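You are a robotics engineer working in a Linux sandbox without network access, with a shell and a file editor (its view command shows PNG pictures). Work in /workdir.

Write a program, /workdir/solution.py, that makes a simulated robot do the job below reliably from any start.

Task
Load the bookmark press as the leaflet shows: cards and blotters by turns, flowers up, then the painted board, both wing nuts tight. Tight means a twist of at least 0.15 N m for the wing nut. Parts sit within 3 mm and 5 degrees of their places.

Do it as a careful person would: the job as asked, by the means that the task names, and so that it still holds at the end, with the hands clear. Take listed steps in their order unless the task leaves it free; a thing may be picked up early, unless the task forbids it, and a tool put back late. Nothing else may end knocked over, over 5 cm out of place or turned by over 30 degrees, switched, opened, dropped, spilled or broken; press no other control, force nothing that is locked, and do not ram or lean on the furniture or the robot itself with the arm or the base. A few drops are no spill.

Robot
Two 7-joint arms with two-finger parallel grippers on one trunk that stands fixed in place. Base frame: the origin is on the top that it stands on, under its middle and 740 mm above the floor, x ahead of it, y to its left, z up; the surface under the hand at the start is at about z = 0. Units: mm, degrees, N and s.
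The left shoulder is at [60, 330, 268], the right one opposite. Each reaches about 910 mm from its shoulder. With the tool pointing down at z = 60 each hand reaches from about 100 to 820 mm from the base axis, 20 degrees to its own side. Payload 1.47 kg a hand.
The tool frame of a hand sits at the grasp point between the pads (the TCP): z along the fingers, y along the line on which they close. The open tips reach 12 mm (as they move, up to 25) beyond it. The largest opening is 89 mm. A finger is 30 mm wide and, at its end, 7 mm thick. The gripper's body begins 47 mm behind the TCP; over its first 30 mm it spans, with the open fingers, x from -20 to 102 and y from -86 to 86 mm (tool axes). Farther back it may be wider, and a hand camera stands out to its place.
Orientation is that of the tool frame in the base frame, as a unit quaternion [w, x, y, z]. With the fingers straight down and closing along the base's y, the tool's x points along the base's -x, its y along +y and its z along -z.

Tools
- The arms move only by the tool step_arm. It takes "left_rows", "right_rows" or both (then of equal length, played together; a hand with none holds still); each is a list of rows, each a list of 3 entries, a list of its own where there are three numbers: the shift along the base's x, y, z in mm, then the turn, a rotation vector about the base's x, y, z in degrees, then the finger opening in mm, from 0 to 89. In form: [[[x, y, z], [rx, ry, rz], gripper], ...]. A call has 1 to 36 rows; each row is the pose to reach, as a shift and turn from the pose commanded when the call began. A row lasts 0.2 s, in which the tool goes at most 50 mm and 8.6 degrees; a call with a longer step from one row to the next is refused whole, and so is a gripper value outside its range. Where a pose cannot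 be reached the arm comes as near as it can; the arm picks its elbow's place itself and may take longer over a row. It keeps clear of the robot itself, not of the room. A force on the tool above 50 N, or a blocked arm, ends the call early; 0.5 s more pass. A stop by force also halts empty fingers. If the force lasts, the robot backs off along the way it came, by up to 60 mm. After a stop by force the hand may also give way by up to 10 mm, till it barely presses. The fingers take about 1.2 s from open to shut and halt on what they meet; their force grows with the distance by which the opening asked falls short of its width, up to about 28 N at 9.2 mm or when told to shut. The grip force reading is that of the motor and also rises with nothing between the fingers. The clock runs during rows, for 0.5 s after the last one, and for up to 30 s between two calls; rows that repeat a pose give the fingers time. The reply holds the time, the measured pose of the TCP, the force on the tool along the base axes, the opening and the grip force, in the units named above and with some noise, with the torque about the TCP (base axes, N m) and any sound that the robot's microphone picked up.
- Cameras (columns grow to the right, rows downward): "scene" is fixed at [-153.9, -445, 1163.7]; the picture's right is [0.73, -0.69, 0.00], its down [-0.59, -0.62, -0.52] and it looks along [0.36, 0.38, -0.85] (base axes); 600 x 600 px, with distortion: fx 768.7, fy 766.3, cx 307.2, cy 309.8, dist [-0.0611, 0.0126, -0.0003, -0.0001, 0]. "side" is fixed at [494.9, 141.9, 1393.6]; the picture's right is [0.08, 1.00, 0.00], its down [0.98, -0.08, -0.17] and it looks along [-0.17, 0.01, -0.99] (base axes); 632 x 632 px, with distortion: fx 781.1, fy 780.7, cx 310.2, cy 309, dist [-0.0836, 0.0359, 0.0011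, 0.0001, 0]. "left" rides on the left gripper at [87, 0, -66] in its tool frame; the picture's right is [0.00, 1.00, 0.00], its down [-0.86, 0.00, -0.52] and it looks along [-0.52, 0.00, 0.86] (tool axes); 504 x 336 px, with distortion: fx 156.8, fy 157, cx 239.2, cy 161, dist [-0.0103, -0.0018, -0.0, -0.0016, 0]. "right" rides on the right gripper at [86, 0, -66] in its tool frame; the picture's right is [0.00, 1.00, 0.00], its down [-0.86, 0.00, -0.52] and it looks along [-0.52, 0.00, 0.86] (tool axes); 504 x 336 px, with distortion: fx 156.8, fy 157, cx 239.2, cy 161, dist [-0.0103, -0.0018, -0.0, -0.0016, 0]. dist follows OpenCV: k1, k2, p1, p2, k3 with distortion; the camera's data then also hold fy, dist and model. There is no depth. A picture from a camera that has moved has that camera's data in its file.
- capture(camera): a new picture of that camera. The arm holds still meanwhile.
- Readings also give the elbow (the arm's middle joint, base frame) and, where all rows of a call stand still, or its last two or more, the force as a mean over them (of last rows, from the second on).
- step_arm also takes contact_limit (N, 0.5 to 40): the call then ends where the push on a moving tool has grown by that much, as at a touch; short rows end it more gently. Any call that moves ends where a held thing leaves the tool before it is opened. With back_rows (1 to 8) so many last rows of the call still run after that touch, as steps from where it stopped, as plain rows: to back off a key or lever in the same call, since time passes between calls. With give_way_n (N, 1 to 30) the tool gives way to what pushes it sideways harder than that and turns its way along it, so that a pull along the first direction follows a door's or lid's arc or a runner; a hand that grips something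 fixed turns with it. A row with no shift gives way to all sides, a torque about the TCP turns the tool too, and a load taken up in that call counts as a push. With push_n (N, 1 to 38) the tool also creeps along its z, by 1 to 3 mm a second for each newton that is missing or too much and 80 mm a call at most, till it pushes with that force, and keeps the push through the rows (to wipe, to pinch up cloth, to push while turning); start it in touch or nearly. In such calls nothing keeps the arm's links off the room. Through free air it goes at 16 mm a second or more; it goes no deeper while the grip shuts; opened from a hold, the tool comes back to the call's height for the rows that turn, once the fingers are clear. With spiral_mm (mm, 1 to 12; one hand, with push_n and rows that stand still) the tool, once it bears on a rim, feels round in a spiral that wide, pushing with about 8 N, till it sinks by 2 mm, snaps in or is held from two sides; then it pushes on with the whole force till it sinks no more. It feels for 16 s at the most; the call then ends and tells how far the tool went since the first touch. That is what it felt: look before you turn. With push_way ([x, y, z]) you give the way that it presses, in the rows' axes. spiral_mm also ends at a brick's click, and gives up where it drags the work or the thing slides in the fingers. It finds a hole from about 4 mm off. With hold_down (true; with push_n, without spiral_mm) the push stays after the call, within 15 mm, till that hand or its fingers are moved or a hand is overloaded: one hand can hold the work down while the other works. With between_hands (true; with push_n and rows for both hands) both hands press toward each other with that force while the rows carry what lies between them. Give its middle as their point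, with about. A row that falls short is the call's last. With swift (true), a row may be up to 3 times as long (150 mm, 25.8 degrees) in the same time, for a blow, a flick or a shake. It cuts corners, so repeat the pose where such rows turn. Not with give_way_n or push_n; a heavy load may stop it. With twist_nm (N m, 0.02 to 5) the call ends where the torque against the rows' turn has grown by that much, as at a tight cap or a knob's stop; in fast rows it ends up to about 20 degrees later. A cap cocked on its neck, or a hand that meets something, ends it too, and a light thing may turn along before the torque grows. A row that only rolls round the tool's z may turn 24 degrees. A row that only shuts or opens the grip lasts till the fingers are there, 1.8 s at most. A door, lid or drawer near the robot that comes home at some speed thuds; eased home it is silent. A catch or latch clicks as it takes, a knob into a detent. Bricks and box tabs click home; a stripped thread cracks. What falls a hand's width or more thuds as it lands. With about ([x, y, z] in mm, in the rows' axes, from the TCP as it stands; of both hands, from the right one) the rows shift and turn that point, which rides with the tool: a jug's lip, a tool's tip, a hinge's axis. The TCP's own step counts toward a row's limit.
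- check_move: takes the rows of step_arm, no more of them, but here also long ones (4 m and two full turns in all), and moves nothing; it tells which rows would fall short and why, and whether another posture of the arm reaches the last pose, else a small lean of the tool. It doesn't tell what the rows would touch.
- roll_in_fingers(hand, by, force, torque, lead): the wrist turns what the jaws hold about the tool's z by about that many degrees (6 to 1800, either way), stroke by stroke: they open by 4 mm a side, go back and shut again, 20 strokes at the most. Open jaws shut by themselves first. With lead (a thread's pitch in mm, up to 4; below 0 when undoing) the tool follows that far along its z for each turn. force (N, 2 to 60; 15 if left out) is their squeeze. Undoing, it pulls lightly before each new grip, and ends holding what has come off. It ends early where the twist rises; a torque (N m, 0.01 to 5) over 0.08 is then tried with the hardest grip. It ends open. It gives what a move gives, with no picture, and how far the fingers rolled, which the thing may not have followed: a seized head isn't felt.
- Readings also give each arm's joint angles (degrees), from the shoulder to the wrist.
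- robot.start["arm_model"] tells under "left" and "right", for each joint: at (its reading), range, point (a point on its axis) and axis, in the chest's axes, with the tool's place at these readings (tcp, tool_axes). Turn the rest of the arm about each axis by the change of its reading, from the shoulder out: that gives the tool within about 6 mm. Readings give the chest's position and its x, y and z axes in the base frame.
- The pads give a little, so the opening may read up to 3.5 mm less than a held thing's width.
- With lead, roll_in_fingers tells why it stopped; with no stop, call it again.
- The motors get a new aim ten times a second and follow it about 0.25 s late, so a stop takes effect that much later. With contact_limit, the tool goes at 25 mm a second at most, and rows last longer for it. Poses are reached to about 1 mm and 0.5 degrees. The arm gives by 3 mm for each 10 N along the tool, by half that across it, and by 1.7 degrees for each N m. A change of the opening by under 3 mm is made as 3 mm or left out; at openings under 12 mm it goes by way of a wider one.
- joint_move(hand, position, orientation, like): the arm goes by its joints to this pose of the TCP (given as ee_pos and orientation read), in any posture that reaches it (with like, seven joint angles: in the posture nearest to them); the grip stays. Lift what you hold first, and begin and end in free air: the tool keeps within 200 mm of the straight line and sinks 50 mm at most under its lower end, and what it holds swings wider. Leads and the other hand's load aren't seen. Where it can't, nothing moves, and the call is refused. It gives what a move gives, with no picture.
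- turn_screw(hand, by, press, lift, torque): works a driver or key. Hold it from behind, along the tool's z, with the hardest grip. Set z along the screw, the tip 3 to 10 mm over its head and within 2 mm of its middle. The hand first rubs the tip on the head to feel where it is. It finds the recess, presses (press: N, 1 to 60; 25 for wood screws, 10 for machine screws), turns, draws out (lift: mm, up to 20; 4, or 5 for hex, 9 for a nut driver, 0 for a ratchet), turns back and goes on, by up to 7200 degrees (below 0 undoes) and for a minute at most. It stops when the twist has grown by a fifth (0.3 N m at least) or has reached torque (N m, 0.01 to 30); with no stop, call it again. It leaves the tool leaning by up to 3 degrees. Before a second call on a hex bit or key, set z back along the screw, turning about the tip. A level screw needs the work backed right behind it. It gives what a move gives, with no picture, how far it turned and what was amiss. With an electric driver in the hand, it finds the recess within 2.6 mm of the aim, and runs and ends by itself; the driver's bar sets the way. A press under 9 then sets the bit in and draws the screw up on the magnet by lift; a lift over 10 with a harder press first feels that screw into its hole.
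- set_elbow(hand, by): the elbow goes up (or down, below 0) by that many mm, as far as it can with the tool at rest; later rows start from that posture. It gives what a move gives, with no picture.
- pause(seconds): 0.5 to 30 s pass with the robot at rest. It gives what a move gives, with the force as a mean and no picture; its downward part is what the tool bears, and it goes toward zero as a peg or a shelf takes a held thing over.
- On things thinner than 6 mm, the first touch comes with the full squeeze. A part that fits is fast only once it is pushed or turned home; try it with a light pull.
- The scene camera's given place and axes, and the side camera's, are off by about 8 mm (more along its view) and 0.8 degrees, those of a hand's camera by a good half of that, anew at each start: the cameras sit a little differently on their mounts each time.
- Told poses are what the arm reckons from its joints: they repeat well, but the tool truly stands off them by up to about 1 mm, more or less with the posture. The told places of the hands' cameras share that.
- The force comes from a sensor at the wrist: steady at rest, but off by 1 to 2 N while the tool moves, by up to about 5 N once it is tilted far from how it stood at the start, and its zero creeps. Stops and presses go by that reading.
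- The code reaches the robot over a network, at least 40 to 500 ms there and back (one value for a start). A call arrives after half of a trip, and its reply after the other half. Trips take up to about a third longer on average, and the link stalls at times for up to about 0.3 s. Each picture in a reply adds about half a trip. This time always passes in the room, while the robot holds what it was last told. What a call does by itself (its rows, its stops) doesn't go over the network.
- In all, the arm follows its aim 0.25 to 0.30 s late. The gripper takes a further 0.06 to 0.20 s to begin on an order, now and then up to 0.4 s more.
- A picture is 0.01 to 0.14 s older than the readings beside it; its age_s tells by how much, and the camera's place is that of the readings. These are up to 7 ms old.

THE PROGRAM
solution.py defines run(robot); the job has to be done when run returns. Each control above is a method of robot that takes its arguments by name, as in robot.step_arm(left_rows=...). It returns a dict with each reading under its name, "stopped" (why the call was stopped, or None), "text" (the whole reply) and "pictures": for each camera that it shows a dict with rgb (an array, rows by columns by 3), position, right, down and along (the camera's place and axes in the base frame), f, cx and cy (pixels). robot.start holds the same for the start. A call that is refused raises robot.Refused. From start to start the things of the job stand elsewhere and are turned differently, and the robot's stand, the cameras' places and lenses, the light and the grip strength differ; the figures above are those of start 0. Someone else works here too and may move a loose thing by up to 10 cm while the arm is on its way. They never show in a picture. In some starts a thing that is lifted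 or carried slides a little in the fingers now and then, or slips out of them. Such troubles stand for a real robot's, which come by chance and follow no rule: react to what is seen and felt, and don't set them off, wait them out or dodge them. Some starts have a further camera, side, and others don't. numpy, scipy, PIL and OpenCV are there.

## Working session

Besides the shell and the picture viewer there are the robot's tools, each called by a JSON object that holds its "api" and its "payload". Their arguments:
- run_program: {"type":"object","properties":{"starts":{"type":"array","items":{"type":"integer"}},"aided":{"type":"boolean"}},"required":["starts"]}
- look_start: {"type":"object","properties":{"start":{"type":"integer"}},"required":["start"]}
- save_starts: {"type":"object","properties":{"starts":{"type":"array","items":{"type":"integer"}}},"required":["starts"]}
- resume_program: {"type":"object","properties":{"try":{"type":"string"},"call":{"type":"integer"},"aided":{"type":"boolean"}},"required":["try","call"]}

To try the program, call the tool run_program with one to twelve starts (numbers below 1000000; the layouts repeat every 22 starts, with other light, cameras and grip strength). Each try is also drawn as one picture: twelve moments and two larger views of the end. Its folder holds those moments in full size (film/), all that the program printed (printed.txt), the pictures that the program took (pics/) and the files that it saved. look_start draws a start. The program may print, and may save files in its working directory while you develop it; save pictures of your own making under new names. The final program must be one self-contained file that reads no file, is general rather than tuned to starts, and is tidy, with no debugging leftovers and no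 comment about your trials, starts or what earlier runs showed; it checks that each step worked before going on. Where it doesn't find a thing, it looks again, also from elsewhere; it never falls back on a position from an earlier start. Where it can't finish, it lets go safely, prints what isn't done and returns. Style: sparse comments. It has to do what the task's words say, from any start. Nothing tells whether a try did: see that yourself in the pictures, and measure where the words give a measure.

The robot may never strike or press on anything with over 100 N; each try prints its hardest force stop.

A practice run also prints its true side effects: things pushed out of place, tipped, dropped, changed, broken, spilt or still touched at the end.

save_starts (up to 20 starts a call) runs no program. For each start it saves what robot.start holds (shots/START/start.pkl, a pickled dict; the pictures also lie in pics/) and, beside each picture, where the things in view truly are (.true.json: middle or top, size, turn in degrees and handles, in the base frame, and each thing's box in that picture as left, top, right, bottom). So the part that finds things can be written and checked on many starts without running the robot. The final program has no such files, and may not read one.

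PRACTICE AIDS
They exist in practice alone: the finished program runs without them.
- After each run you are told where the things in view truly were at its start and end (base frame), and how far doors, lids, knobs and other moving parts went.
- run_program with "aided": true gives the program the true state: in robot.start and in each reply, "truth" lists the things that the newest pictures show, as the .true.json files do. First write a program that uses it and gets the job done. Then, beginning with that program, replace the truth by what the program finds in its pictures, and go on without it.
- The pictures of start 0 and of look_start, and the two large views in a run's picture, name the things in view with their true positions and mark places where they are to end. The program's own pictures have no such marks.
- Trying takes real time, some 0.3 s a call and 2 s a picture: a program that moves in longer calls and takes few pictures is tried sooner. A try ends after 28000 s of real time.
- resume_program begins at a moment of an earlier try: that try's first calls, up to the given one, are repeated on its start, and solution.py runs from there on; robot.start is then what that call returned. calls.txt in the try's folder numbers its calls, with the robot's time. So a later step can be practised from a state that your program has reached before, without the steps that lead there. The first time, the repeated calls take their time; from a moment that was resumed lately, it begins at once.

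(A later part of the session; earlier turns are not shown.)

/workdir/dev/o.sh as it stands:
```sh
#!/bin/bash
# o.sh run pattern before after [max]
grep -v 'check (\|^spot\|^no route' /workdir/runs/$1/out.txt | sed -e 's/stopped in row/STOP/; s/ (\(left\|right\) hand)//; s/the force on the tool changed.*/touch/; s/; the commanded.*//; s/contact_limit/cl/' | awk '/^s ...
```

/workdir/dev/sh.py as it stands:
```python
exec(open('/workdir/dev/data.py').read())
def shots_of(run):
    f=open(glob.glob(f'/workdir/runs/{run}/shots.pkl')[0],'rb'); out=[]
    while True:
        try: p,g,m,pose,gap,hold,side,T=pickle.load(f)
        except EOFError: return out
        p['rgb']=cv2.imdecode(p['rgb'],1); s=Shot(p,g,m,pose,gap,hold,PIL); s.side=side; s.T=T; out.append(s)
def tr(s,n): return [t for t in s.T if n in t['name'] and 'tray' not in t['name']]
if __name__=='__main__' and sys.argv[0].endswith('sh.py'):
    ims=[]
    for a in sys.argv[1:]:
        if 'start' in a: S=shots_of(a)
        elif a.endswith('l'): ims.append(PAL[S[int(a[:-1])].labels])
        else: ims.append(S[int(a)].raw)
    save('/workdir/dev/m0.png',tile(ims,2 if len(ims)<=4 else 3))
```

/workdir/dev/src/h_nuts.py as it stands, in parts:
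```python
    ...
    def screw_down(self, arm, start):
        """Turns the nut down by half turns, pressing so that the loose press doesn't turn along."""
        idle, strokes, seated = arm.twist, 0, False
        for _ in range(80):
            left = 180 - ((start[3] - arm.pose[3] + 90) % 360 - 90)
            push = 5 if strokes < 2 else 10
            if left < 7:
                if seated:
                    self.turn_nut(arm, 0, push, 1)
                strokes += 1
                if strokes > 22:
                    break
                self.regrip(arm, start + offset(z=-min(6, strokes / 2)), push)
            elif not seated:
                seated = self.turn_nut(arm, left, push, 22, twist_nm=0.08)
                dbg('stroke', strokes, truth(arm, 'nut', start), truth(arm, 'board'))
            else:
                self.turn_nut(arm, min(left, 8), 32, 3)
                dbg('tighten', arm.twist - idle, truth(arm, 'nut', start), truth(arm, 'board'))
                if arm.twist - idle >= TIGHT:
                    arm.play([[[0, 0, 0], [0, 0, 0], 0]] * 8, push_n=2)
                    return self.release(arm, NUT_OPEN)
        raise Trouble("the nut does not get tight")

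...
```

View /workdir/dev/m0.png

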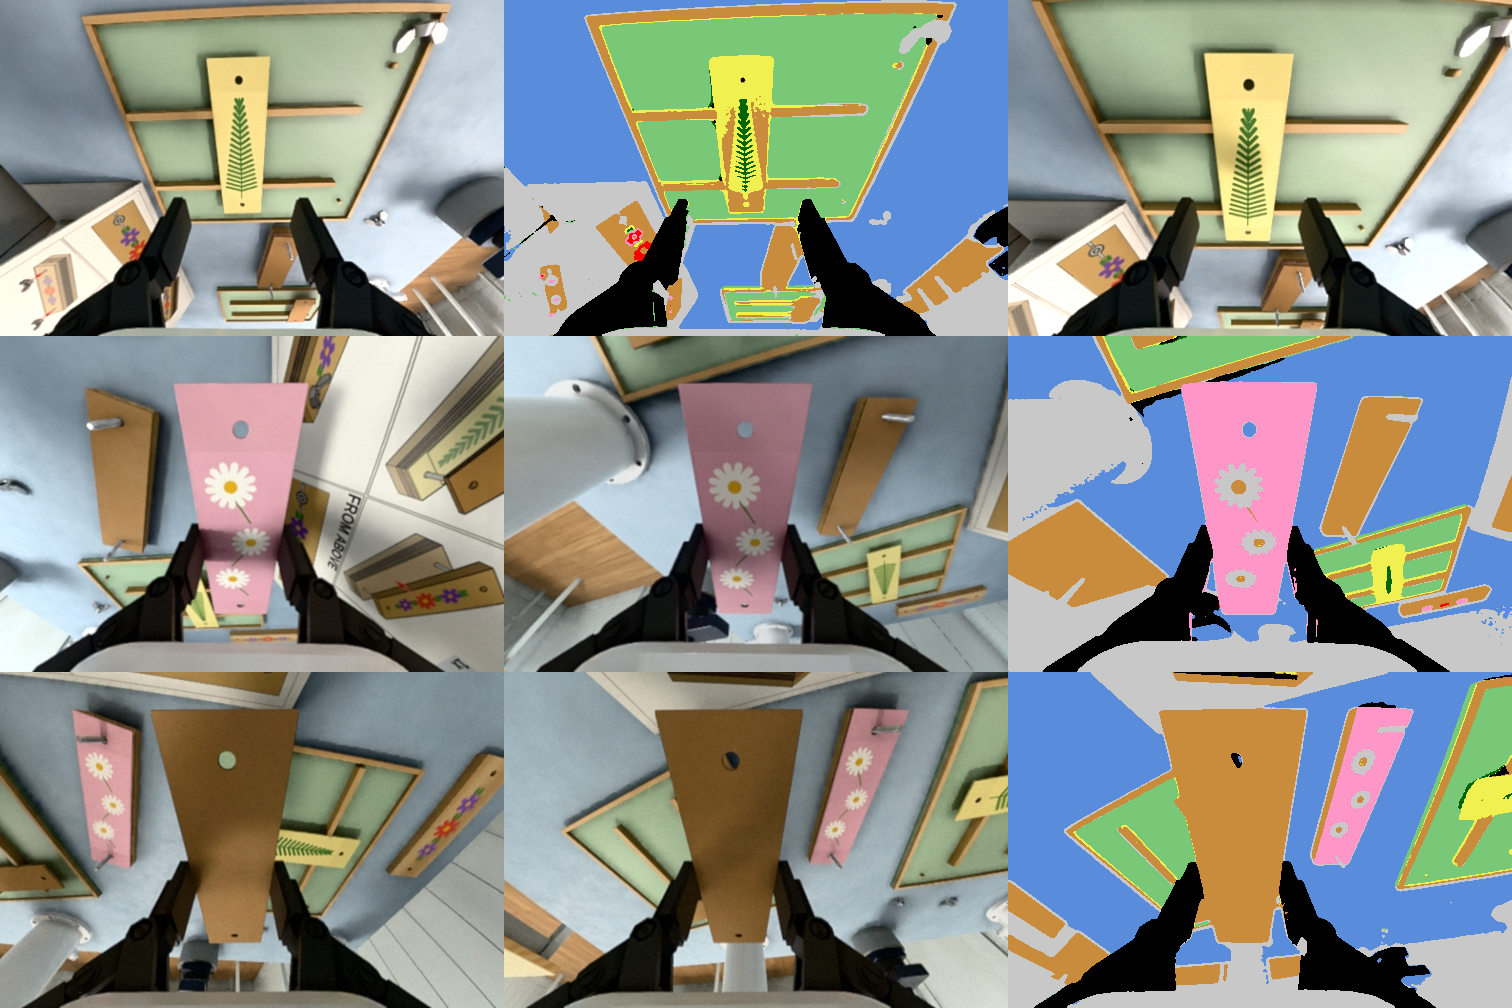

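```bash
cd /workdir && for s in 7 18; do echo == $s; dev/o.sh 018_start$s 'STOP.*held thing' 3 0 4 | grep -v TROUB| cut -c1-110; done; dev/o.sh 018_start7 'askew' 8 0 1 | cut -c1-130; echo ==5; grep 'strain\|^threaded\|STEP' runs/018_start5/out.txt | head -8;  dev/o.sh 018_start5 'threaded' 4 8 1 | cut -c1-150; dev/o.sh 018_start5 '] 6[23]\.. .*cl' 0 3 4 | cut -c1-130
```

```text
== 7
  r 190.5 [219.4 -67.9 33.3 -94.46 0.17 0.16] 73.6 [-0.3, -0.1, 0.1] 0.0 {'cl': 4}  
  r 192.5 [219.4 -67.9 33.5 -94.46 0.17 0.16] 56.0 [-0.2, 0.0, 0.3] -0.01   
  r 193.7 [219. -67.2 58.7 -94.46 0.17 0.16] 56.0 [-0.1, 0.1, 0.0] -0.01   
  r 195.2 [218.7 -59.9 125.1 -89.11 0.16 0.16] 51.2 [0.1, 0.0, -0.3] 0.0  STOP 3: the held thing left the tool
--
  l 858.9 [ 493. -183.3 27.2 -166.11 44.74 0.25] 45.1 [0.0, -0.9, 1.0] 0.11 {'cl': 3}  
  l 860.1 [ 493.3 -183. 27.9 -166.02 44.75 0.17] 36.1 [0.0, 0.7, 2.5] 0.12   
  l 861.3 [ 492.6 -183.1 57.2 -166.17 44.75 0.1 ] 36.1 [0.3, -0.7, 0.2] 0.09   
  l 863.2 [ 446.9 -211.4 124.7 -157.93 24.97 -0.07] 21.3 [-0.1, -0.4, 0.4] 0.04  STOP 6: the held thing left t
== 18
  r 133.4 [ 412.2 -547.4 42.8 83.76 -4.39 -0.09] 74.0 [0.1, 0.0, 0.2] 0.01 {'cl': 4}  
  r 135.3 [ 412.2 -547.4 42.7 83.76 -4.39 -0.09] 56.4 [0.3, -0.2, 0.1] -0.01   
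  r 136.5 [ 411.9 -547.3 68.4 83.76 -4.31 -0.17] 56.4 [-0.2, -0.1, -0.7] 0.0   
  r 138.3 [ 391.1 -513.3 125.1 108.17 -4.01 -0.07] 49.6 [0.0, 0.0, 0.0] 0.0  STOP 6: the held thing left the t
--
  r 193.1 [ 404. -512.4 50.6 -87.41 0.97 0.18] 56.0 [-0.8, 0.5, 2.7] 0.01   
  r 194.3 [ 403.3 -512. 75.1 -87.41 1.05 0.1 ] 56.0 [0.2, -0.1, -1.1] -0.01   
  r 199.3 [ 163.6 -138.6 48.2 -165.07 0.1 0.13] 56.0 [0.2, -0.1, -0.9] 0.01   
  r 201.2 [ 164. -137. 34.6 -165.07 -0.01 0.11] 60.8 [0.2, -0.1, 0.0] 0.01 {'cl': 3} STOP 7: the held thing le
--
  l 232.6 [ 348.7 -149.5 95. -89.19 0.24 -0.08] 56.0 [-0.4, -0.2, 0.2] 0.0    #40
fit card 1 [ 348.01 -153.58 76.36 -89.1 -0.09 -0.07] 0.98 1.0 1.0
held [ 4.15 -0.72 -18.62 0.09 -0.33 0.01]
  l 234.2 [ 350.1 -150. 76.1 -89.19 0.33 -0.16] 51.2 [-0.2, -0.3, 0.2] 0.0  STOP 2: the held thing left the to
bolts 1.0
press right [292.51 151.31 30.85 163.27 -0.03 0. ] [-0.2 0.1 -0. -0.2 -0. 0. ] 0.77 [-1.05 2.35 1.8 0.36 -0.2 -0.27] ('T', [292.0,
  r 438.7 [295.6 150. 101.6 162.86 0.02 0.11] 56.0 [0.1, -0.2, -0.7] 0.0    #83
fit board 1 [294.87 150.97 86.81 162.58 -4.09 0.11] 0.04 0.87 0.2
fit board 1 [281.36 155.16 87.82 162.62 -4.14 0.11] 0.08 0.7 0.2
fit board 1 [303.11 148.43 86.17 162.54 -4.05 0.11] 0.0 0.85 0.24
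fit board 1 [294.31 152.5 81.92 159.42 6.95 0.11] 0.0 0.66 0.23
fit board 1 [293.43 151.4 87. 162.6 -4.19 0.12] 0.08 0.87 0.19
TROUBLE the board is askew in the fingers
==5
STEP finding the press and making room for the hands real 0
press strain 1.1207777298307198
STEP taking the painted board off the blotters real 132
STEP layer 1 (card) real 159
threaded True [ 0.61 -0.77 -4.99 -359.82 -0.08 -0. ] ('T', [69.0, 128.0, 53.0], -180.0, 0) ('T', [72.0, 130.0, 25.0], 1.0, 0)
threaded True [ 0.39 -0.2 -5.22 -360.13 -0.19 -0.11] ('T', [68.0, 128.0, 53.0], 180.0, 0) ('T', [72.0, 130.0, 25.0], 1.0, 0)
threaded True [ 0.36 -0.68 -4.87 -360. -0.08 0.23] ('T', [68.0, 128.0, 53.0], -180.0, 0) ('T', [72.0, 130.0, 25.0], 1.0, 0)
threaded True [ -0.37 -0.47 -4.93 -359.91 -0.08 -0.23] ('T', [69.0, 128.0, 53.0], -180.0, 0) ('T', [72.0, 130.0, 25.0], 1.0, 0)
  l 200.5 [ 73. 128. 73.1 -179.43 -0.69 -0. ] 56.1 [0.7, 0.3, -0.1] -0.02   
  l 202.4 [ 72.9 127.7 67.7 -179.54 -0.8 -0. ] 56.1 [0.5, -0.2, 0.4] -0.03 {'cl': 3} STOP 6: touch #28
fit card 1 [ 69.14 127.5 52.01 -179.21 -0.08 -0. ] 1.0 1.0 1.0
held [ 3.54 0.17 -15.74 0.33 0.73 0.01]
threaded True [ 0.61 -0.77 -4.99 -359.82 -0.08 -0. ] ('T', [69.0, 128.0, 53.0], -180.0, 0) ('T', [72.0, 130.0, 25.0], 1.0, 0)
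  l 204.3 [ 72.9 128.1 93. -179.43 -0.69 0.11] 56.1 [0.2, -0.3, 0.1] -0.02   
  l 208.8 [ 137.8 -51.8 149.5 -159.72 0.07 0.25] 56.1 [0.4, 0.1, -0.2] -0.02    #29
  l 210.9 [ 136.6 -52.2 150.4 -159.72 0.07 0.25] 56.1 [0.1, -0.1, -0.3] -0.03    #30
fit base 2 [ 68.43 127.8 13.39 0.49 -0.06 -0. ] 0.85 0.96 1.0
bolts 0.9166666666666666
press left [ 68.43 127.8 13.39 0.49 -0.06 -0. ] [ 1.16 0.56 -0. 0.36 0. -0. ] 0.85 [ 2. -1.69 -4.24 -0.04 0.66 -0.15] ('T', [72.0, 130.0, 25.0], 1.0, 
  l 215.1 [ 72.5 128. 97.3 -179.88 -0.34 -0.34] 56.1 [0.2, 0.0, -0.3] -0.02    #31
fit card 1 [ 68.58 127.77 81.58 -179.56 0.31 -0.34] 0.89 1.0 1.0
  r 396.2 [304.2 197.6 25.5 149.98 0.08 -0.14] 62.9 [0.7, -0.3, 0.1] -0.01 {'cl': 4}  
  r 398.7 [304.1 198.4 20.6 149.98 0.08 -0.14] 62.9 [0.8, -0.2, 0.6] -0.01 {'cl': 3} STOP 9: touch
  r 399.6 [304. 198.3 21.4 149.98 0.08 -0.14] 62.9 [0.5, -0.4, 0.1] -0.01   
  r 401.6 [304.6 199.4 25.1 150.09 0.02 -0.36] 50.3 [0.3, -0.4, 4.1] -0.02   
TROUBLE the daisy is not in the fingers
--
  r 466.9 [305.3 199.6 25.4 150.09 -0.03 -0.11] 62.9 [0.5, -0.3, 0.2] -0.01 {'cl': 4}  
  r 469.4 [305.7 200. 20.6 150.09 -0.03 -0.11] 62.9 [0.5, -0.1, 0.8] -0.02 {'cl': 3} STOP 9: touch
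  r 470.3 [305.7 199.6 21.6 150.09 -0.03 -0.11] 62.9 [0.5, -0.3, 0.3] 0.0   
  r 472.1 [305.6 199.8 22.2 150.09 -0.03 -0.11] 56.1 [0.3, 0.0, 0.2] -0.01   
  r 473.4 [305.3 199.6 46.9 150.09 -0.03 -0.11] 56.1 [0.3, -0.3, -0.5] -0.01   
```

```bash
cd /workdir && for s in 0 1 4 7 18; do grep '^threaded' runs/018_start$s/out.txt | cut -d' ' -f2 | cut -c1 | tr -d '\n'; echo; done; dev/o.sh 018_start5 'threaded False' 0 7 1 | cut -c1-150; grep -n '^press' runs/018_start7/out.txt | awk '{print $1,$3,$4}' | tr '\n' ';' | cut -c1-900; python dev/sh.py 018_start7 81 83 018_start5 38 39
```

```text
FFF
F
FFTTTTT
TTFFFFF
TFFFF
threaded False [ -0.15 -0.52 -10.42 -359.94 7.76 -0. ] ('T', [71.0, 130.0, 45.0], -179.0, 8) ('T', [71.0, 129.0, 25.0], 1.0, 0)
  r 487.2 [ 75.6 130.2 93. -178.85 -0.11 -0.12] 56.1 [0.8, -0.5, -0.3] -0.01   
  r 491.1 [ 139.8 -25.4 149.7 -159.27 0.11 0.02] 56.1 [0.8, -0.1, -0.5] -0.01    #81
  r 492.4 [ 140. -25. 149.8 -159.27 0.23 0.04] 56.1 [0.6, -0.3, -0.2] -0.01    #82
fit card 2 [ 72.1 130.45 17.42 0.61 -0.05 0.01] 0.51 0.98 1.0
bolts 0.5
press right [ 72.1 130.45 17.42 0.61 -0.05 0.01] [-0.12 -0.22 -0. 0.16 -0. 0. ] 0.06 [ 3.68 -2.87 3.67 0.15 0.37 -0.13] ('T', [72.0, 129.0, 25.0], 1.0
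  r 497.4 [ 81.2 130.8 102.9 -179.32 -7.91 0.18] 56.1 [0.0, -1.0, 0.0] -0.03    #83
39:press [291.34 150.83;49:press 0.05690447077574805 ;67:press [292.14 150.63;110:press [290.89 150.28;130:press [290.78 150.81;176:press [290.98 150.94;206:press [291.71 151.27;224:press [291.75 151.48;244:press [292.16 151.47;267:press [289.69 151.13;287:press [291.42 150.28;308:press [292.12 150.6;328:press [292.55 151.04;349:press [288.05 151.58;370:press [291.08 151.09;391:press [292.51 151.31;432:press [292. 151.21;463:press [292.64 151.39;484:press [291.79 151.15;554:press [291.65 151.48;717:press [293.5 161.93;758:press [294.21 162.03;
```

View /workdir/dev/m0.png

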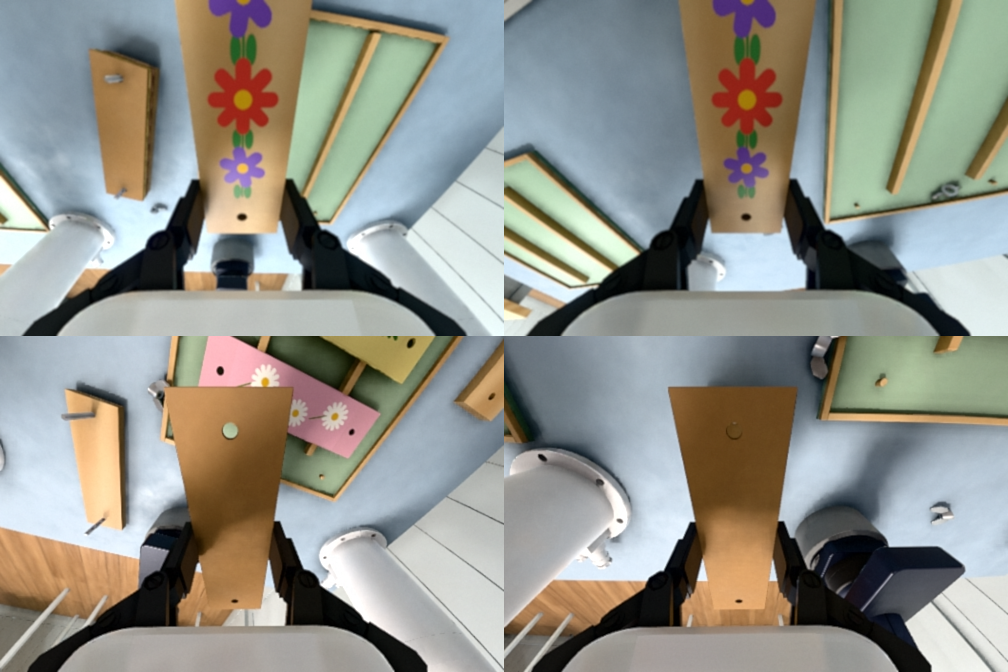

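```bash
cd /workdir && dev/o.sh 018_start7 'STEP the first wing' 0 135 1 | cut -c1-150 | awk 'NR<58 || NR>98' | grep -v '^fit\|^bolts' | sed 's/push_n/p/;s/twist_nm/t/'
```

```text
STEP the first wing nut real 495
  r 536.5 [285.4 131.6 110.6 160.19 -0. 0. ] 88.5 [-0.2, 0.1, -0.1] 0.01   
  r 539.5 [ 89.7 -71. 69.9 160.19 -0. 0. ] 88.5 [0.0, 0.4, -0.2] 0.02    #102
  r 542.2 [ 68.7 -98.3 70.6 139.76 -0.14 0.29] 88.5 [0.0, 0.0, 0.3] 0.0    #103
  r 546.6 [ 146.5 -72. 124.8 -110.11 -0.19 -0.13] 88.5 [-0.2, -0.1, -0.3] 0.0   
  r 550.6 [223.5 -46.5 69.6 -0.12 0.23 -0.46] 88.5 [-0.1, -0.1, -0.4] 0.01    #104
nut right [ 154. -100. 7.] [159.83 -93.01 14.61 286.91 0. 113. ] [151.91 -95.42 11.09] 0.88 ('T', [152.0, -96.0, 11.0], -74.0, 113)
  r 554.3 [152.1 -96.4 71.2 1.72 -0.12 0.11] 88.5 [-0.2, -0.2, 0.0] -0.01   
grasp right [151.94 -96.3 31.22 1.91 -0. 0. ] 45 0.57 False
  r 556.0 [152.1 -96.5 71.2 1.72 -0.12 0.23] 44.5 [-0.2, 0.0, 0.1] 0.0   
  r 557.0 [152. -96.3 53.5 1.72 -0.12 0.11] 44.5 [-0.1, 0.1, 0.0] 0.0   
  r 559.0 [152.3 -96.4 35.2 1.72 -0.12 0.23] 44.5 [0.1, -0.2, -0.1] -0.01 {'cl': 3}  
  r 561.2 [151.9 -96.1 30. 1.72 -0.12 0.23] 44.5 [0.0, 0.0, 0.6] -0.01 {'cl': 3} STOP 6: touch
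  r 562.0 [151.9 -96.4 31.9 1.72 -0.12 0.23] 44.5 [-0.1, 0.0, -0.2] 0.0   
  r 563.3 [151.9 -96.3 31.9 1.72 -0.12 0.23] 36.4 [-0.1, 0.0, 0.3] 0.0   
  r 564.7 [152.6 -97.3 61.9 1.72 -0.12 0.11] 36.4 [-0.4, 0.1, -0.5] 0.0   
  r 570.0 [ 333.3 -139. 124.6 -145.31 -0.08 -0.14] 36.4 [-0.1, 0.0, -0.2] 0.0   
  r 574.9 [ 506. -180.4 46.4 75.05 0.14 -0.18] 36.4 [-0.6, -0.3, 0.0] 0.0   
  r 576.7 [ 505.6 -180.2 30.6 75.14 0.14 -0.18] 36.4 [-0.3, -0.3, 0.2] 0.0 {'cl': 3}  
  r 578.5 [ 505.9 -180.2 26.2 75.14 0.14 -0.18] 36.4 [-0.7, -0.3, 2.9] 0.01 {'cl': 3}  
  r 579.7 [ 505.5 -180.2 25.3 75.14 0.14 -0.18] 48.4 [0.0, -0.4, 0.2] 0.0   
  r 580.7 [ 505.7 -180.3 55.2 75.14 0.14 -0.18] 48.4 [-0.1, -0.3, -0.5] -0.01   
  r 582.6 [ 505.9 -180.3 54.9 75.14 0.14 -0.18] 88.5 [-0.2, -0.2, -0.3] -0.01   
  r 587.1 [ 417.9 -179.7 70.1 -179.88 -0.23 -0.23] 88.5 [0.0, -0.1, 0.1] -0.01    #105
  r 589.3 [ 436.2 -234.4 70.2 -179.89 0.11 -0.23] 88.5 [-0.1, 0.1, 0.0] -0.01    #106
  r 591.7 [ 405.4 -155.1 70.2 -159.96 0.23 0.04] 88.5 [-0.1, 0.1, -0.1] 0.0    #107
nut right [ 505. -180. 0.] [ 505.41 -171.57 8.61 -1.53 0. 113. ] [ 505.19 -179.86 5.09] 0.56 ('T', [504.0, -180.0, 5.0], -1.0, 113)
  r 597.7 [ 504.5 -197.9 64.9 -90.87 65. 0.6 ] 88.5 [0.1, 0.0, -0.1] 0.08   
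grasp right [ 504.72 -197.51 25.11 -91.53 65. 0. ] 45 0.13 True
  r 599.1 [ 504.5 -197.9 65. -90.87 64.86 0.6 ] 44.5 [0.0, -0.1, 0.2] 0.06   
  r 600.2 [ 504. -197.5 46.6 -90.87 65. 0.6 ] 44.5 [0.2, 0.0, 0.0] 0.08   
  r 602.0 [ 504.3 -197.7 29.3 -90.76 64.93 0.76] 44.5 [0.2, 0.1, 0.2] 0.08 {'cl': 3}  
  r 603.8 [ 503.8 -197.1 24.4 -90.87 65. 0.6 ] 44.5 [-0.1, -0.1, 0.9] 0.09 {'cl': 3}  
  r 605.0 [ 503.6 -197.6 24.7 -91.23 65.04 0.17] 36.1 [-1.9, -1.0, 4.8] 0.12   
  r 606.3 [ 504.2 -196.7 54.2 -91.23 65.04 0.17] 36.1 [0.2, -0.4, -0.6] 0.07   
  r 611.3 [ 475.1 -277.9 51. -89.98 -28.74 -0.09] 36.1 [-0.1, 0.0, -0.4] -0.01   
  r 614.0 [ 474.8 -279.3 35. -89.98 -28.74 -0.09] 36.1 [0.0, 0.0, -0.2] -0.03 {'cl': 3}  
  r 615.8 [ 475.4 -279.1 29.4 -90.13 -28.82 -0.13] 36.1 [0.0, -0.3, 0.4] -0.01 {'cl': 3}  
  r 617.0 [ 475.4 -279. 29.4 -90.13 -28.82 -0.13] 47.9 [-0.4, 0.2, -0.1] 0.02   
  r 618.3 [ 474.7 -278.9 58.8 -90.13 -28.66 -0.13] 47.9 [-0.1, -0.4, -0.4] -0.01   
  r 619.7 [ 475. -279. 59.2 -90.13 -28.82 -0.13] 88.5 [-0.1, -0.4, -0.4] -0.01   
  r 622.4 [ 460. -385.9 69.8 -100.23 0.15 -0.18] 88.5 [0.0, 0.1, 0.0] 0.01    #108
  r 624.7 [ 459.9 -331.8 69.4 -99.98 -0.16 0.01] 88.5 [0.0, -0.6, -0.1] 0.01    #109
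  r 628.8 [ 387.5 -353.7 69.5 -179.89 0. -0.11] 88.5 [0.1, -0.3, 0.1] 0.0    #110
nut right [ 475. -300. 0.] [ 475.19 -294.97 0. 180.22 0. 0. ] [ 475.19 -294.97 9. ] 0.3 ('T', [475.0, -296.0, 10.0], 0.0, 0)
  r 634.2 [ 475. -295.2 58.4 -89.68 -0.24 -0.24] 88.5 [0.2, -0.5, 0.2] 0.0   
  r 635.7 [ 475.1 -295. 58.6 -89.84 -0.24 -0.08] 50.4 [-0.1, -0.2, -0.1] 0.0   
  r 637.7 [ 475.8 -294.4 31. -89.84 -0.24 -0.08] 50.4 [-0.5, -0.3, 0.1] 0.0 {'cl': 3}  
  r 639.1 [ 475.8 -294.5 30.9 -89.84 -0.24 -0.08] 36.1 [-0.2, -0.3, 0.0] 0.0   
  r 640.4 [ 475.8 -294.5 30.9 -89.84 -0.24 -0.08] 49.6 [-0.3, 0.1, 0.1] 0.0   
  r 643.6 [ 476.2 -294.4 34.3 -179.66 0.11 0. ] 49.6 [-0.2, -0.2, -0.2] -0.01   
  r 645.4 [ 476.2 -294.5 34.5 -179.66 0.11 0. ] 2.8 [0.1, -0.4, 1.3] -0.01   
taken [ 0.47 -0. -34.5 0. -0. -0. ] ('T', [475.0, -295.0, 10.0], 0.0, 0)
  r 646.6 [ 475.4 -294.4 63.9 -179.66 -0. 0. ] 2.8 [-0.1, -0.5, -0.4] -0.01   
  r 652.0 [242.6 83. 150.4 -30.16 0.06 0.22] 2.8 [0.0, -0.3, -0.1] 0.0    #111
  r 654.5 [318.3 114.2 129.9 -90.16 -0. -0.16] 2.8 [0.1, -0.2, -0.2] 0.0    #112
  r 721.7 [370.5 128. 82.3 -60. 0.06 0.1 ] 2.8 [0.0, -0.1, -0.2] 0.0   
  r 725.0 [370.3 130.9 81.7 120.25 -0.06 -0.1 ] 2.8 [-1.8, -1.3, 9.8] 0.03 {'p': 10, 't': 0.08}  
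stroke 6 ('T', [371.0, 129.0, 55.0], -60.0, 0) ('T', [292.0, 152.0, 37.0], 164.0, 0)
  r 726.6 [370.1 128.2 80.3 119.74 -0.06 -0.1 ] 45.9 [0.4, -0.2, 0.1] 0.01   
  r 729.0 [370.3 127.9 80.5 -59.49 0.1 -0.06] 45.9 [0.1, -0.1, 0.0] -0.01   
  r 730.4 [369.9 128.3 81.5 -60.1 0.1 -0.06] 16.0 [0.0, -0.1, 0.1] -0.01   
  r 731.9 [370.1 128.3 81.5 -60.16 0.1 -0.06] 2.8 [0.5, -0.4, 0.0] 0.01   
  r 735.1 [370. 130.2 81. 120.25 -0.01 -0.26] 2.8 [-2.2, -1.3, 9.4] 0.03 {'p': 10, 't': 0.08}  
stroke 7 ('T', [370.0, 129.0, 54.0], 120.0, 0) ('T', [291.0, 152.0, 37.0], 163.0, 0)
  r 736.7 [369.6 128.6 80. 120.16 0.41 0.03] 45.9 [0.0, 0.1, 0.1] 0.01   
  r 739.2 [368.8 129.1 79.7 -59.85 -0.08 0.31] 45.9 [0.2, -0.4, 0.0] 0.0   
  r 740.5 [369.2 128.8 80.9 -60. -0.08 0.31] 16.0 [-0.2, 0.0, -0.1] 0.0   
  r 742.0 [369.4 128.8 80.9 -60.1 0.02 0.26] 2.8 [0.6, -0.1, -0.3] -0.03   
  r 745.6 [369.7 129.4 80.2 120.16 -0.06 -0.1 ] 2.8 [-2.4, -1.9, 8.7] 0.04 {'p': 10, 't': 0.08}  
stroke 8 ('T', [370.0, 129.0, 54.0], -60.0, 0) ('T', [291.0, 152.0, 37.0], 163.0, 0)
  r 747.3 [369.6 128.4 79.1 120.16 -0.11 -0.2 ] 45.9 [0.1, -0.7, -0.1] 0.0   
  r 749.7 [369.7 128.6 79.7 -59.9 -0.28 0.43] 45.9 [0.2, -0.1, -0.2] 0.0   
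  r 751.1 [369.7 128.5 80.4 -60. 0.1 -0.06] 16.0 [-0.1, -0.1, 0.0] 0.01   
  r 752.3 [369.8 128.5 80.3 -60.1 0.1 -0.06] 2.8 [-0.1, -0.3, 0.0] -0.01   
  r 756.0 [369.8 130.7 79.8 120.1 -0.1 0.06] 2.8 [-2.1, -2.1, 10.0] 0.03 {'p': 10, 't': 0.08}  
stroke 9 ('T', [370.0, 130.0, 53.0], 120.0, 0) ('T', [291.0, 153.0, 37.0], 163.0, 0)
  r 757.6 [369.3 128.3 78.2 120.1 -0.06 -0.1 ] 45.9 [-0.2, 0.0, 0.1] 0.0   
  r 760.0 [369.5 128.7 78.7 -59.75 -0.24 0.27] 45.9 [-0.2, -0.2, 0.0] 0.0   
  r 761.4 [370.4 128.6 79.3 -59.9 -0.24 0.27] 16.0 [-0.3, -0.3, 0.1] 0.0   
  r 762.8 [370.2 128.7 79.1 -60.1 0.06 0.1 ] 2.8 [0.2, -0.1, -0.3] 0.01   
  r 766.9 [370.1 131.7 78.7 120.16 -0.06 -0.1 ] 2.8 [-1.9, -0.4, 9.0] 0.02 {'p': 10, 't': 0.08}  
stroke 10 ('T', [370.0, 130.0, 53.0], -60.0, 0) ('T', [291.0, 153.0, 37.0], 164.0, 0)
  r 768.5 [369.5 128.1 76.9 119.9 0.1 -0.06] 45.9 [-0.3, -0.4, -0.3] 0.01   
  r 770.9 [370.4 128.3 76.2 -59.59 -0.14 0.21] 45.9 [0.1, -0.4, 0.1] 0.0   
  r 772.3 [370.3 129.3 79.5 -60.26 -0.24 0.27] 16.0 [-0.2, -0.1, 0.0] -0.01   
  r 773.7 [370.4 129.3 79.4 -60.26 -0.24 0.27] 2.8 [0.0, -0.1, -0.1] -0.02   
  r 777.8 [370.2 132.1 79. 120.51 -0.17 -0.3 ] 3.1 [-3.1, -0.5, 10.5] 0.06 {'p': 10, 't': 0.08}  
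stroke 11 ('T', [371.0, 131.0, 52.0], 121.0, 0) ('T', [292.0, 153.0, 37.0], 164.0, 0)
  r 779.4 [370.2 128.6 76.9 120. 0.16 0.04] 45.9 [-0.2, -0.1, -0.1] 0.01   
  r 781.9 [369.5 128.9 76.9 -59.75 0.01 0.26] 45.9 [-0.5, -0.1, -0.2] 0.01   
  r 783.2 [369.7 128.5 78.9 -59.84 0.02 0.26] 16.0 [0.1, 0.0, 0.1] 0.0   
  r 784.6 [369.9 128.5 78.9 -59.9 0.02 0.26] 3.1 [0.4, 0.1, -0.1] -0.04   
  r 785.8 [369.9 128.6 78.9 -66.33 0.03 0.25] 2.8 [0.1, 0.0, 0.6] -0.02 {'p': 10, 't': 0.08} STOP 3: the torque grew by the amount asked
```

```bash
cd /workdir && dev/o.sh 018_start7 'r 785.8' 0 40 1 | cut -c1-150 | sed 's/push_n/p/;s/twist_nm/t/' | awk '/STEP/{exit}1'; dev/o.sh 018_start7 'on bolt' 2 3 2 | cut -c1-150; tail -40 runs/018_start7/out.txt | grep tighten | cut -c1-120
```

```text
  r 785.8 [369.9 128.6 78.9 -66.33 0.03 0.25] 2.8 [0.1, 0.0, 0.6] -0.02 {'p': 10, 't': 0.08} STOP 3: the torque grew by the amount asked
stroke 12 ('T', [369.0, 129.0, 52.0], 114.0, 0) ('T', [291.0, 154.0, 37.0], 162.0, 0)
  r 787.4 [371.4 132.8 77.1 -74.06 0.32 0.62] 3.1 [-5.2, -8.2, 28.9] 0.11 {'p': 32}  
tighten 0.1 ('T', [371.0, 133.0, 52.0], 106.0, 0) ('T', [294.0, 161.0, 37.0], 160.0, 0)
  r 789.1 [371.4 133.2 77. -81.81 0.43 0.84] 3.1 [-5.4, -7.8, 31.4] 0.15 {'p': 32}  
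tighten 0.13999999999999999 ('T', [371.0, 134.0, 52.0], 98.0, 0) ('T', [294.0, 162.0, 37.0], 160.0, 0)
  r 790.7 [371.8 133.8 77.1 -89.67 0.48 0.65] 3.1 [-6.0, -8.3, 32.9] 0.18 {'p': 32}  
tighten 0.16999999999999998 ('T', [372.0, 134.0, 52.0], 91.0, 0) ('T', [295.0, 163.0, 37.0], 159.0, 0)
  r 792.3 [371.8 134.3 77.1 -97.54 0.55 0.94] 3.1 [-5.7, -6.6, 32.3] 0.27 {'p': 32}  
tighten 0.26 ('T', [372.0, 135.0, 52.0], 83.0, 0) ('T', [295.0, 164.0, 37.0], 159.0, 0)
  r 794.6 [370.8 130.5 77.1 -98.44 0.43 0.37] 2.8 [0.6, 1.6, 2.8] -0.06 {'p': 2}  
  r 796.0 [370.2 128.4 74.8 -98.44 -0.05 0.41] 45.9 [-0.4, -0.3, 0.1] 0.0   
  r 797.0 [370.5 129.1 105.3 -98.44 -0.05 0.41] 45.9 [0.0, -0.3, -0.3] 0.0   
  r 658.2 [370.2 128. 88.2 -60. 0.04 -0.16] 2.8 [-0.1, -0.6, 0.0] 0.01   
  r 660.1 [369.7 128. 83.6 -60. 0.04 -0.16] 2.8 [0.2, -0.2, 0.4] 0.01 {'cl': 3} STOP 7: touch
on bolt True [-0.02 -0.38 -1.9 -0. 0.04 -0.16] ('T', [370.0, 127.0, 58.0], 120.0, 0)
  r 663.3 [369.8 127.8 83. 120. 0.04 -0.16] 3.1 [-1.1, -1.9, 4.8] 0.04 {'push_n': 5, 'twist_nm': 0.08}  
stroke 0 ('T', [370.0, 127.0, 58.0], -60.0, 0) ('T', [291.0, 151.0, 37.0], 163.0, 0)
  r 665.0 [369.3 128.4 83. 120. -0.02 -0.26] 45.9 [0.0, -0.3, -0.2] 0.01   
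--
  r 962.2 [218.3 192.6 89.1 0.11 0. -0.11] 2.8 [-0.3, 0.1, -0.1] 0.0   
  r 964.0 [218.1 193.3 86.1 0.11 0. -0.11] 2.8 [-0.4, -0.5, -0.1] 0.0 {'cl': 3} STOP 6: touch
on bolt True [ 0.05 0.54 -0.5 0.11 0. -0.11] ('T', [218.0, 193.0, 60.0], -180.0, 1)
  r 967.6 [219. 193.4 83.8 179.77 -0.11 -0.11] 2.8 [0.3, -1.3, 4.8] 0.03 {'push_n': 5, 'twist_nm': 0.08}  
stroke 0 ('T', [218.0, 193.0, 58.0], 0.0, 0) ('T', [294.0, 161.0, 37.0], 157.0, 0)
  r 969.3 [218.2 193.1 83.6 179.77 -0.11 -0.11] 45.9 [-0.2, -0.2, -0.1] 0.0   
tighten 0.23 ('T', [219.0, 198.0, 52.0], 156.0, 0) ('T', [297.0, 175.0, 37.0], 165.0, 0)
tighten 0.25 ('T', [219.0, 198.0, 52.0], 149.0, 0) ('T', [297.0, 176.0, 37.0], 164.0, 0)
```

```bash
cd /workdir && tail -48 runs/018_start7/out.txt | grep -v '^tighten\|^stroke' | cut -c1-110 | sed 's/push_n/p/;s/twist_nm/t/' | head -34 | tail -24
```

```text
  r 1047.5 [218.2 193. 81.3 -0.46 -0.11 0. ] 2.8 [-0.3, 0.1, -0.3] -0.03   
  r 1051.6 [ 218.5 194.7 81.2 -179.66 0. -0.11] 2.8 [-0.6, -1.1, 9.6] 0.01 {'p': 10, 't': 0.08}  
  r 1053.2 [ 218.1 192.9 79. -179.66 -0.12 0.34] 45.9 [-0.1, 0.1, 0.3] 0.0   
  r 1055.6 [218. 193.1 79.8 0.23 -0.12 0.34] 45.9 [-0.1, 0.1, 0.3] 0.0   
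  r 1057.0 [218.2 192.4 82. -0.11 -0. -0.23] 16.0 [0.2, -0.1, 0.1] 0.0   
  r 1058.4 [218.1 192.4 82. -0.23 -0. -0.34] 2.8 [-0.5, 0.5, -0.1] -0.03   
  r 1062.1 [ 218.3 194. 81.7 -179.54 0.12 -0.69] 2.8 [-1.8, -3.5, 10.4] 0.0 {'p': 10, 't': 0.08}  
  r 1063.7 [ 218.2 192.6 81.3 -179.66 0. -0.23] 45.9 [0.0, 0.2, -0.2] -0.01   
  r 1066.1 [217.7 193.1 81.1 0.12 -0.23 -0.34] 45.9 [0.1, -0.3, -0.1] 0.02   
  r 1067.5 [217.9 192.8 80.9 -0.11 0.11 0.23] 16.0 [-0.1, 0.1, -0.2] 0.01   
  r 1068.8 [217.8 192.8 80.9 -0.11 0.11 0.34] 2.8 [-0.1, 0.1, -0.1] -0.02   
  r 1072.0 [ 218.5 194.2 80.4 -179.89 0.11 -0.23] 2.8 [-0.9, -1.6, 8.9] 0.01 {'p': 10, 't': 0.08} 
  r 1073.7 [ 217.9 193.3 78.6 -179.89 0.11 -0.23] 45.9 [0.1, 0.0, 0.1] -0.02   
  r 1076.1 [217.7 193.1 78.9 -0. -0.23 0.11] 45.9 [-0.4, -0.1, 0.0] 0.01   
  r 1076.9 [217.9 191.8 80.9 -0.46 -0.23 0.12] 16.0 [-0.2, 0.0, 0.2] 0.0   
  r 1078.4 [217.9 192.3 80.7 -0.46 -0.11 0.23] 2.8 [-0.6, 0.8, -0.2] -0.01   
  r 1081.6 [ 218.3 193.7 80.3 -179.77 0. -0.23] 3.1 [-1.1, -1.9, 9.4] 0.04 {'p': 10, 't': 0.08}  
  r 1083.2 [ 218.3 192.3 79.4 -179.66 -0.12 0.23] 45.9 [-0.2, 0.0, 0.4] -0.01   
  r 1085.7 [218.1 192.2 79.2 -0. -0.34 0.34] 45.9 [-0.1, -0.3, -0.1] -0.01   
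  r 1087.1 [217.7 192.8 79.8 -0.23 -0.23 -0.23] 16.0 [0.0, -0.1, 0.0] -0.01   
  r 1088.5 [217.6 192.9 79.8 -0.23 -0.23 -0.23] 2.8 [-0.2, 0.2, 0.0] -0.02   
  r 1089.8 [218.1 194.4 79.7 -16.55 -0.11 0.02] 2.8 [1.0, -0.7, 0.4] -0.01 {'p': 10, 't': 0.08} st
  r 1091.4 [217.9 198.3 77.1 -24.37 -0.06 0.25] 3.1 [-2.0, -8.2, 27.7] 0.23 {'p': 32}  
  r 1093.0 [218.2 199. 76.8 -31.94 -0.17 0.65] 3.1 [-3.1, -9.6, 31.3] 0.25 {'p': 32}  
```

```bash
cd /workdir && grep '^press [lr]' runs/018_start5/out.txt | head -2 | cut -c1-170; grep '^press [lr]' runs/018_start18/out.txt | head -9 | cut -c1-70;  grep "^threaded\|TROUBLE" runs/018_start5/out.txt | sed -n 5,7p | cut -c1-170; dev/o.sh 018_start4 'right hand finds no way' 4 0 1; grep -B8 -m1 'right hand finds no way' runs/018_start4/out.txt | cut -c1-150;  grep -B7 -m1 'reset right . 54.1' runs/018_start1/out.txt | cut -c1-150
```

```text
press left [ 71.39 129.82 14.01 1.08 -0.09 -0.01] [ 0.05 -0.52 -0. 0.04 0. 0. ] 0.76 [ 2. -1.69 -4.24 -0.04 0.66 -0.15] ('T', [72.0, 130.0, 25.0], 1.0, 0)
press right [ 71.53 130.14 14.07 0.63 -0.05 0.01] [ 0.13 0.04 -0. 0.06 -0. 0. ] 0.93 [ 3.68 -2.87 3.67 0.15 0.37 -0.13] ('T', [72.0, 130.0, 25.0], 1.0, 0)
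press right [ 348.97 -153.17 14.42 90.83 0.02 0.04] [-0.12 -0.19 -0. 0
press left [ 348.72 -154.08 14. 90.87 -0.03 0.02] [-0.17 -0.28 -0. 0.1
press right [ 349.41 -153.34 13.8 90.93 0.01 0.03] [-0.13 0.36 -0. 0.0
press left [ 349.24 -154.08 14.48 90.94 0.03 -0.02] [ 0.02 -0.1 -0. -0
press right [ 349.03 -152.71 16.43 90.57 0.01 -0.01] [ 0.11 -0.29 -0. 
press left [ 348.91 -154.53 16.65 90.61 -0.01 0. ] [ 0.13 0.15 -0. -0.
press left [ 349.2 -154.43 16.97 90.55 -0.01 -0. ] [ 0.27 0.18 -0. -0.
press left [ 349.24 -154.86 19.37 90.47 0.02 0.04] [-0.26 1.07 0. 0.34
press right [ 349.07 -153.19 21.34 90.63 -0.01 0.01] [-0.66 -0.93 -0. 
threaded True [ -0.04 -0.4 -5.21 -359.91 -0.1 -0.11] ('T', [69.0, 128.0, 53.0], -180.0, 0) ('T', [72.0, 130.0, 25.0], 1.0, 0)
TROUBLE the press is not as it should be
TROUBLE the daisy is not in the fingers
press left [404.61 124.8 20.3 167.89 -0.01 -0. ] [ 0.36 -0.97 -0. 0.24 -0. 0. ] 0.93 [ 4.32 -0.9 4.19 0.33 -0.02 0.31] ('T', [406.0, 124.0, 25.0], 168.0, 0)
survey {'card': [array([240., 348., 22., 104., 0., 0.]), array([544., 532., 22., 104., 0., 0.]), array([ 480., -360., 22., 0., 0., 0.])], 'fern': [array([ 376., -132., 20., 88., 0., 0.])], 'board': [a
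  r 470.1 [ 289.6 -490.4 235. 120.1 -0.2 0.11] 74.1 [-0.6, -0.2, -0.1] 0.0   
  l 475.5 [ 289.8 490.2 235.1 -119.9 -0.3 -0.17] 88.8 [-0.3, 1.0, 0.1] -0.01   
TROUBLE the right hand finds no way there
spot [110. 278. 7.] 0.11
survey {'card': [array([240., 348., 22., 104., 0., 0.]), array([544., 532., 22., 104., 0., 0.]), array([ 480., -360., 22., 0., 0., 0.])], 'fern': [arr
  r 470.1 [ 289.6 -490.4 235. 120.1 -0.2 0.11] 74.1 [-0.6, -0.2, -0.1] 0.0   
  l 475.5 [ 289.8 490.2 235.1 -119.9 -0.3 -0.17] 88.8 [-0.3, 1.0, 0.1] -0.01   
no route right [240.97 344.12 34.8 104. -0. 0. ] [ -960.36 -10.63 -1012.79 -1012.79 -37.79 -36.98 -1048.06 -1048.03]
no route right [239.03 351.88 34.8 -76. -0. 0. ] [ -20.27 -20.27 -1062.79 -1062.79 -146.5 -146.97 -1151.41 -1151.91]
no route right [240.97 344.12 34.8 104. -0. 0. ] [ -960.36 -10.63 -1012.79 -1012.79 -37.79 -36.98 -1048.06 -1048.03]
no route right [239.03 351.88 34.8 -76. -0. 0. ] [ -20.27 -20.27 -1062.79 -1062.79 -146.5 -146.97 -1151.41 -1151.91]
TROUBLE the right hand finds no way there
  r 311.9 [215.4 241.2 54.9 -1.26 -0.11 0.69] 60.3 [0.0, -0.4, -0.3] 0.01   
  check (row 2: the arm would meet the other arm; short by 7.0 mm and 0.0 degrees; another posture
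  check (row 2: the arm would meet the other arm; short by 4.0 mm and 1.0 degrees; another posture
  check (row 1: the arm would meet the other arm; short by 7.0 mm and 0.0 degrees; another posture
  check (row 1: the arm would meet the other arm; short by 7.0 mm and 0.0 degrees; another posture
no route right [ 290. -490. 235. 120. 0. 0.] [-131.17 -133.93 -138.32 -140.91 0. 0. 0. 0. ]
  r 313.7 [215.2 241.8 118.5 -1.15 -0.11 0.8 ] 60.3 [-0.1, -0.5, -0.2] 0.0   ['right hand out of reach, approached as far as the arm can']
reset right [ 54.1 31.6 25.1 95.6 -15.5 55.5 -94.2]
```

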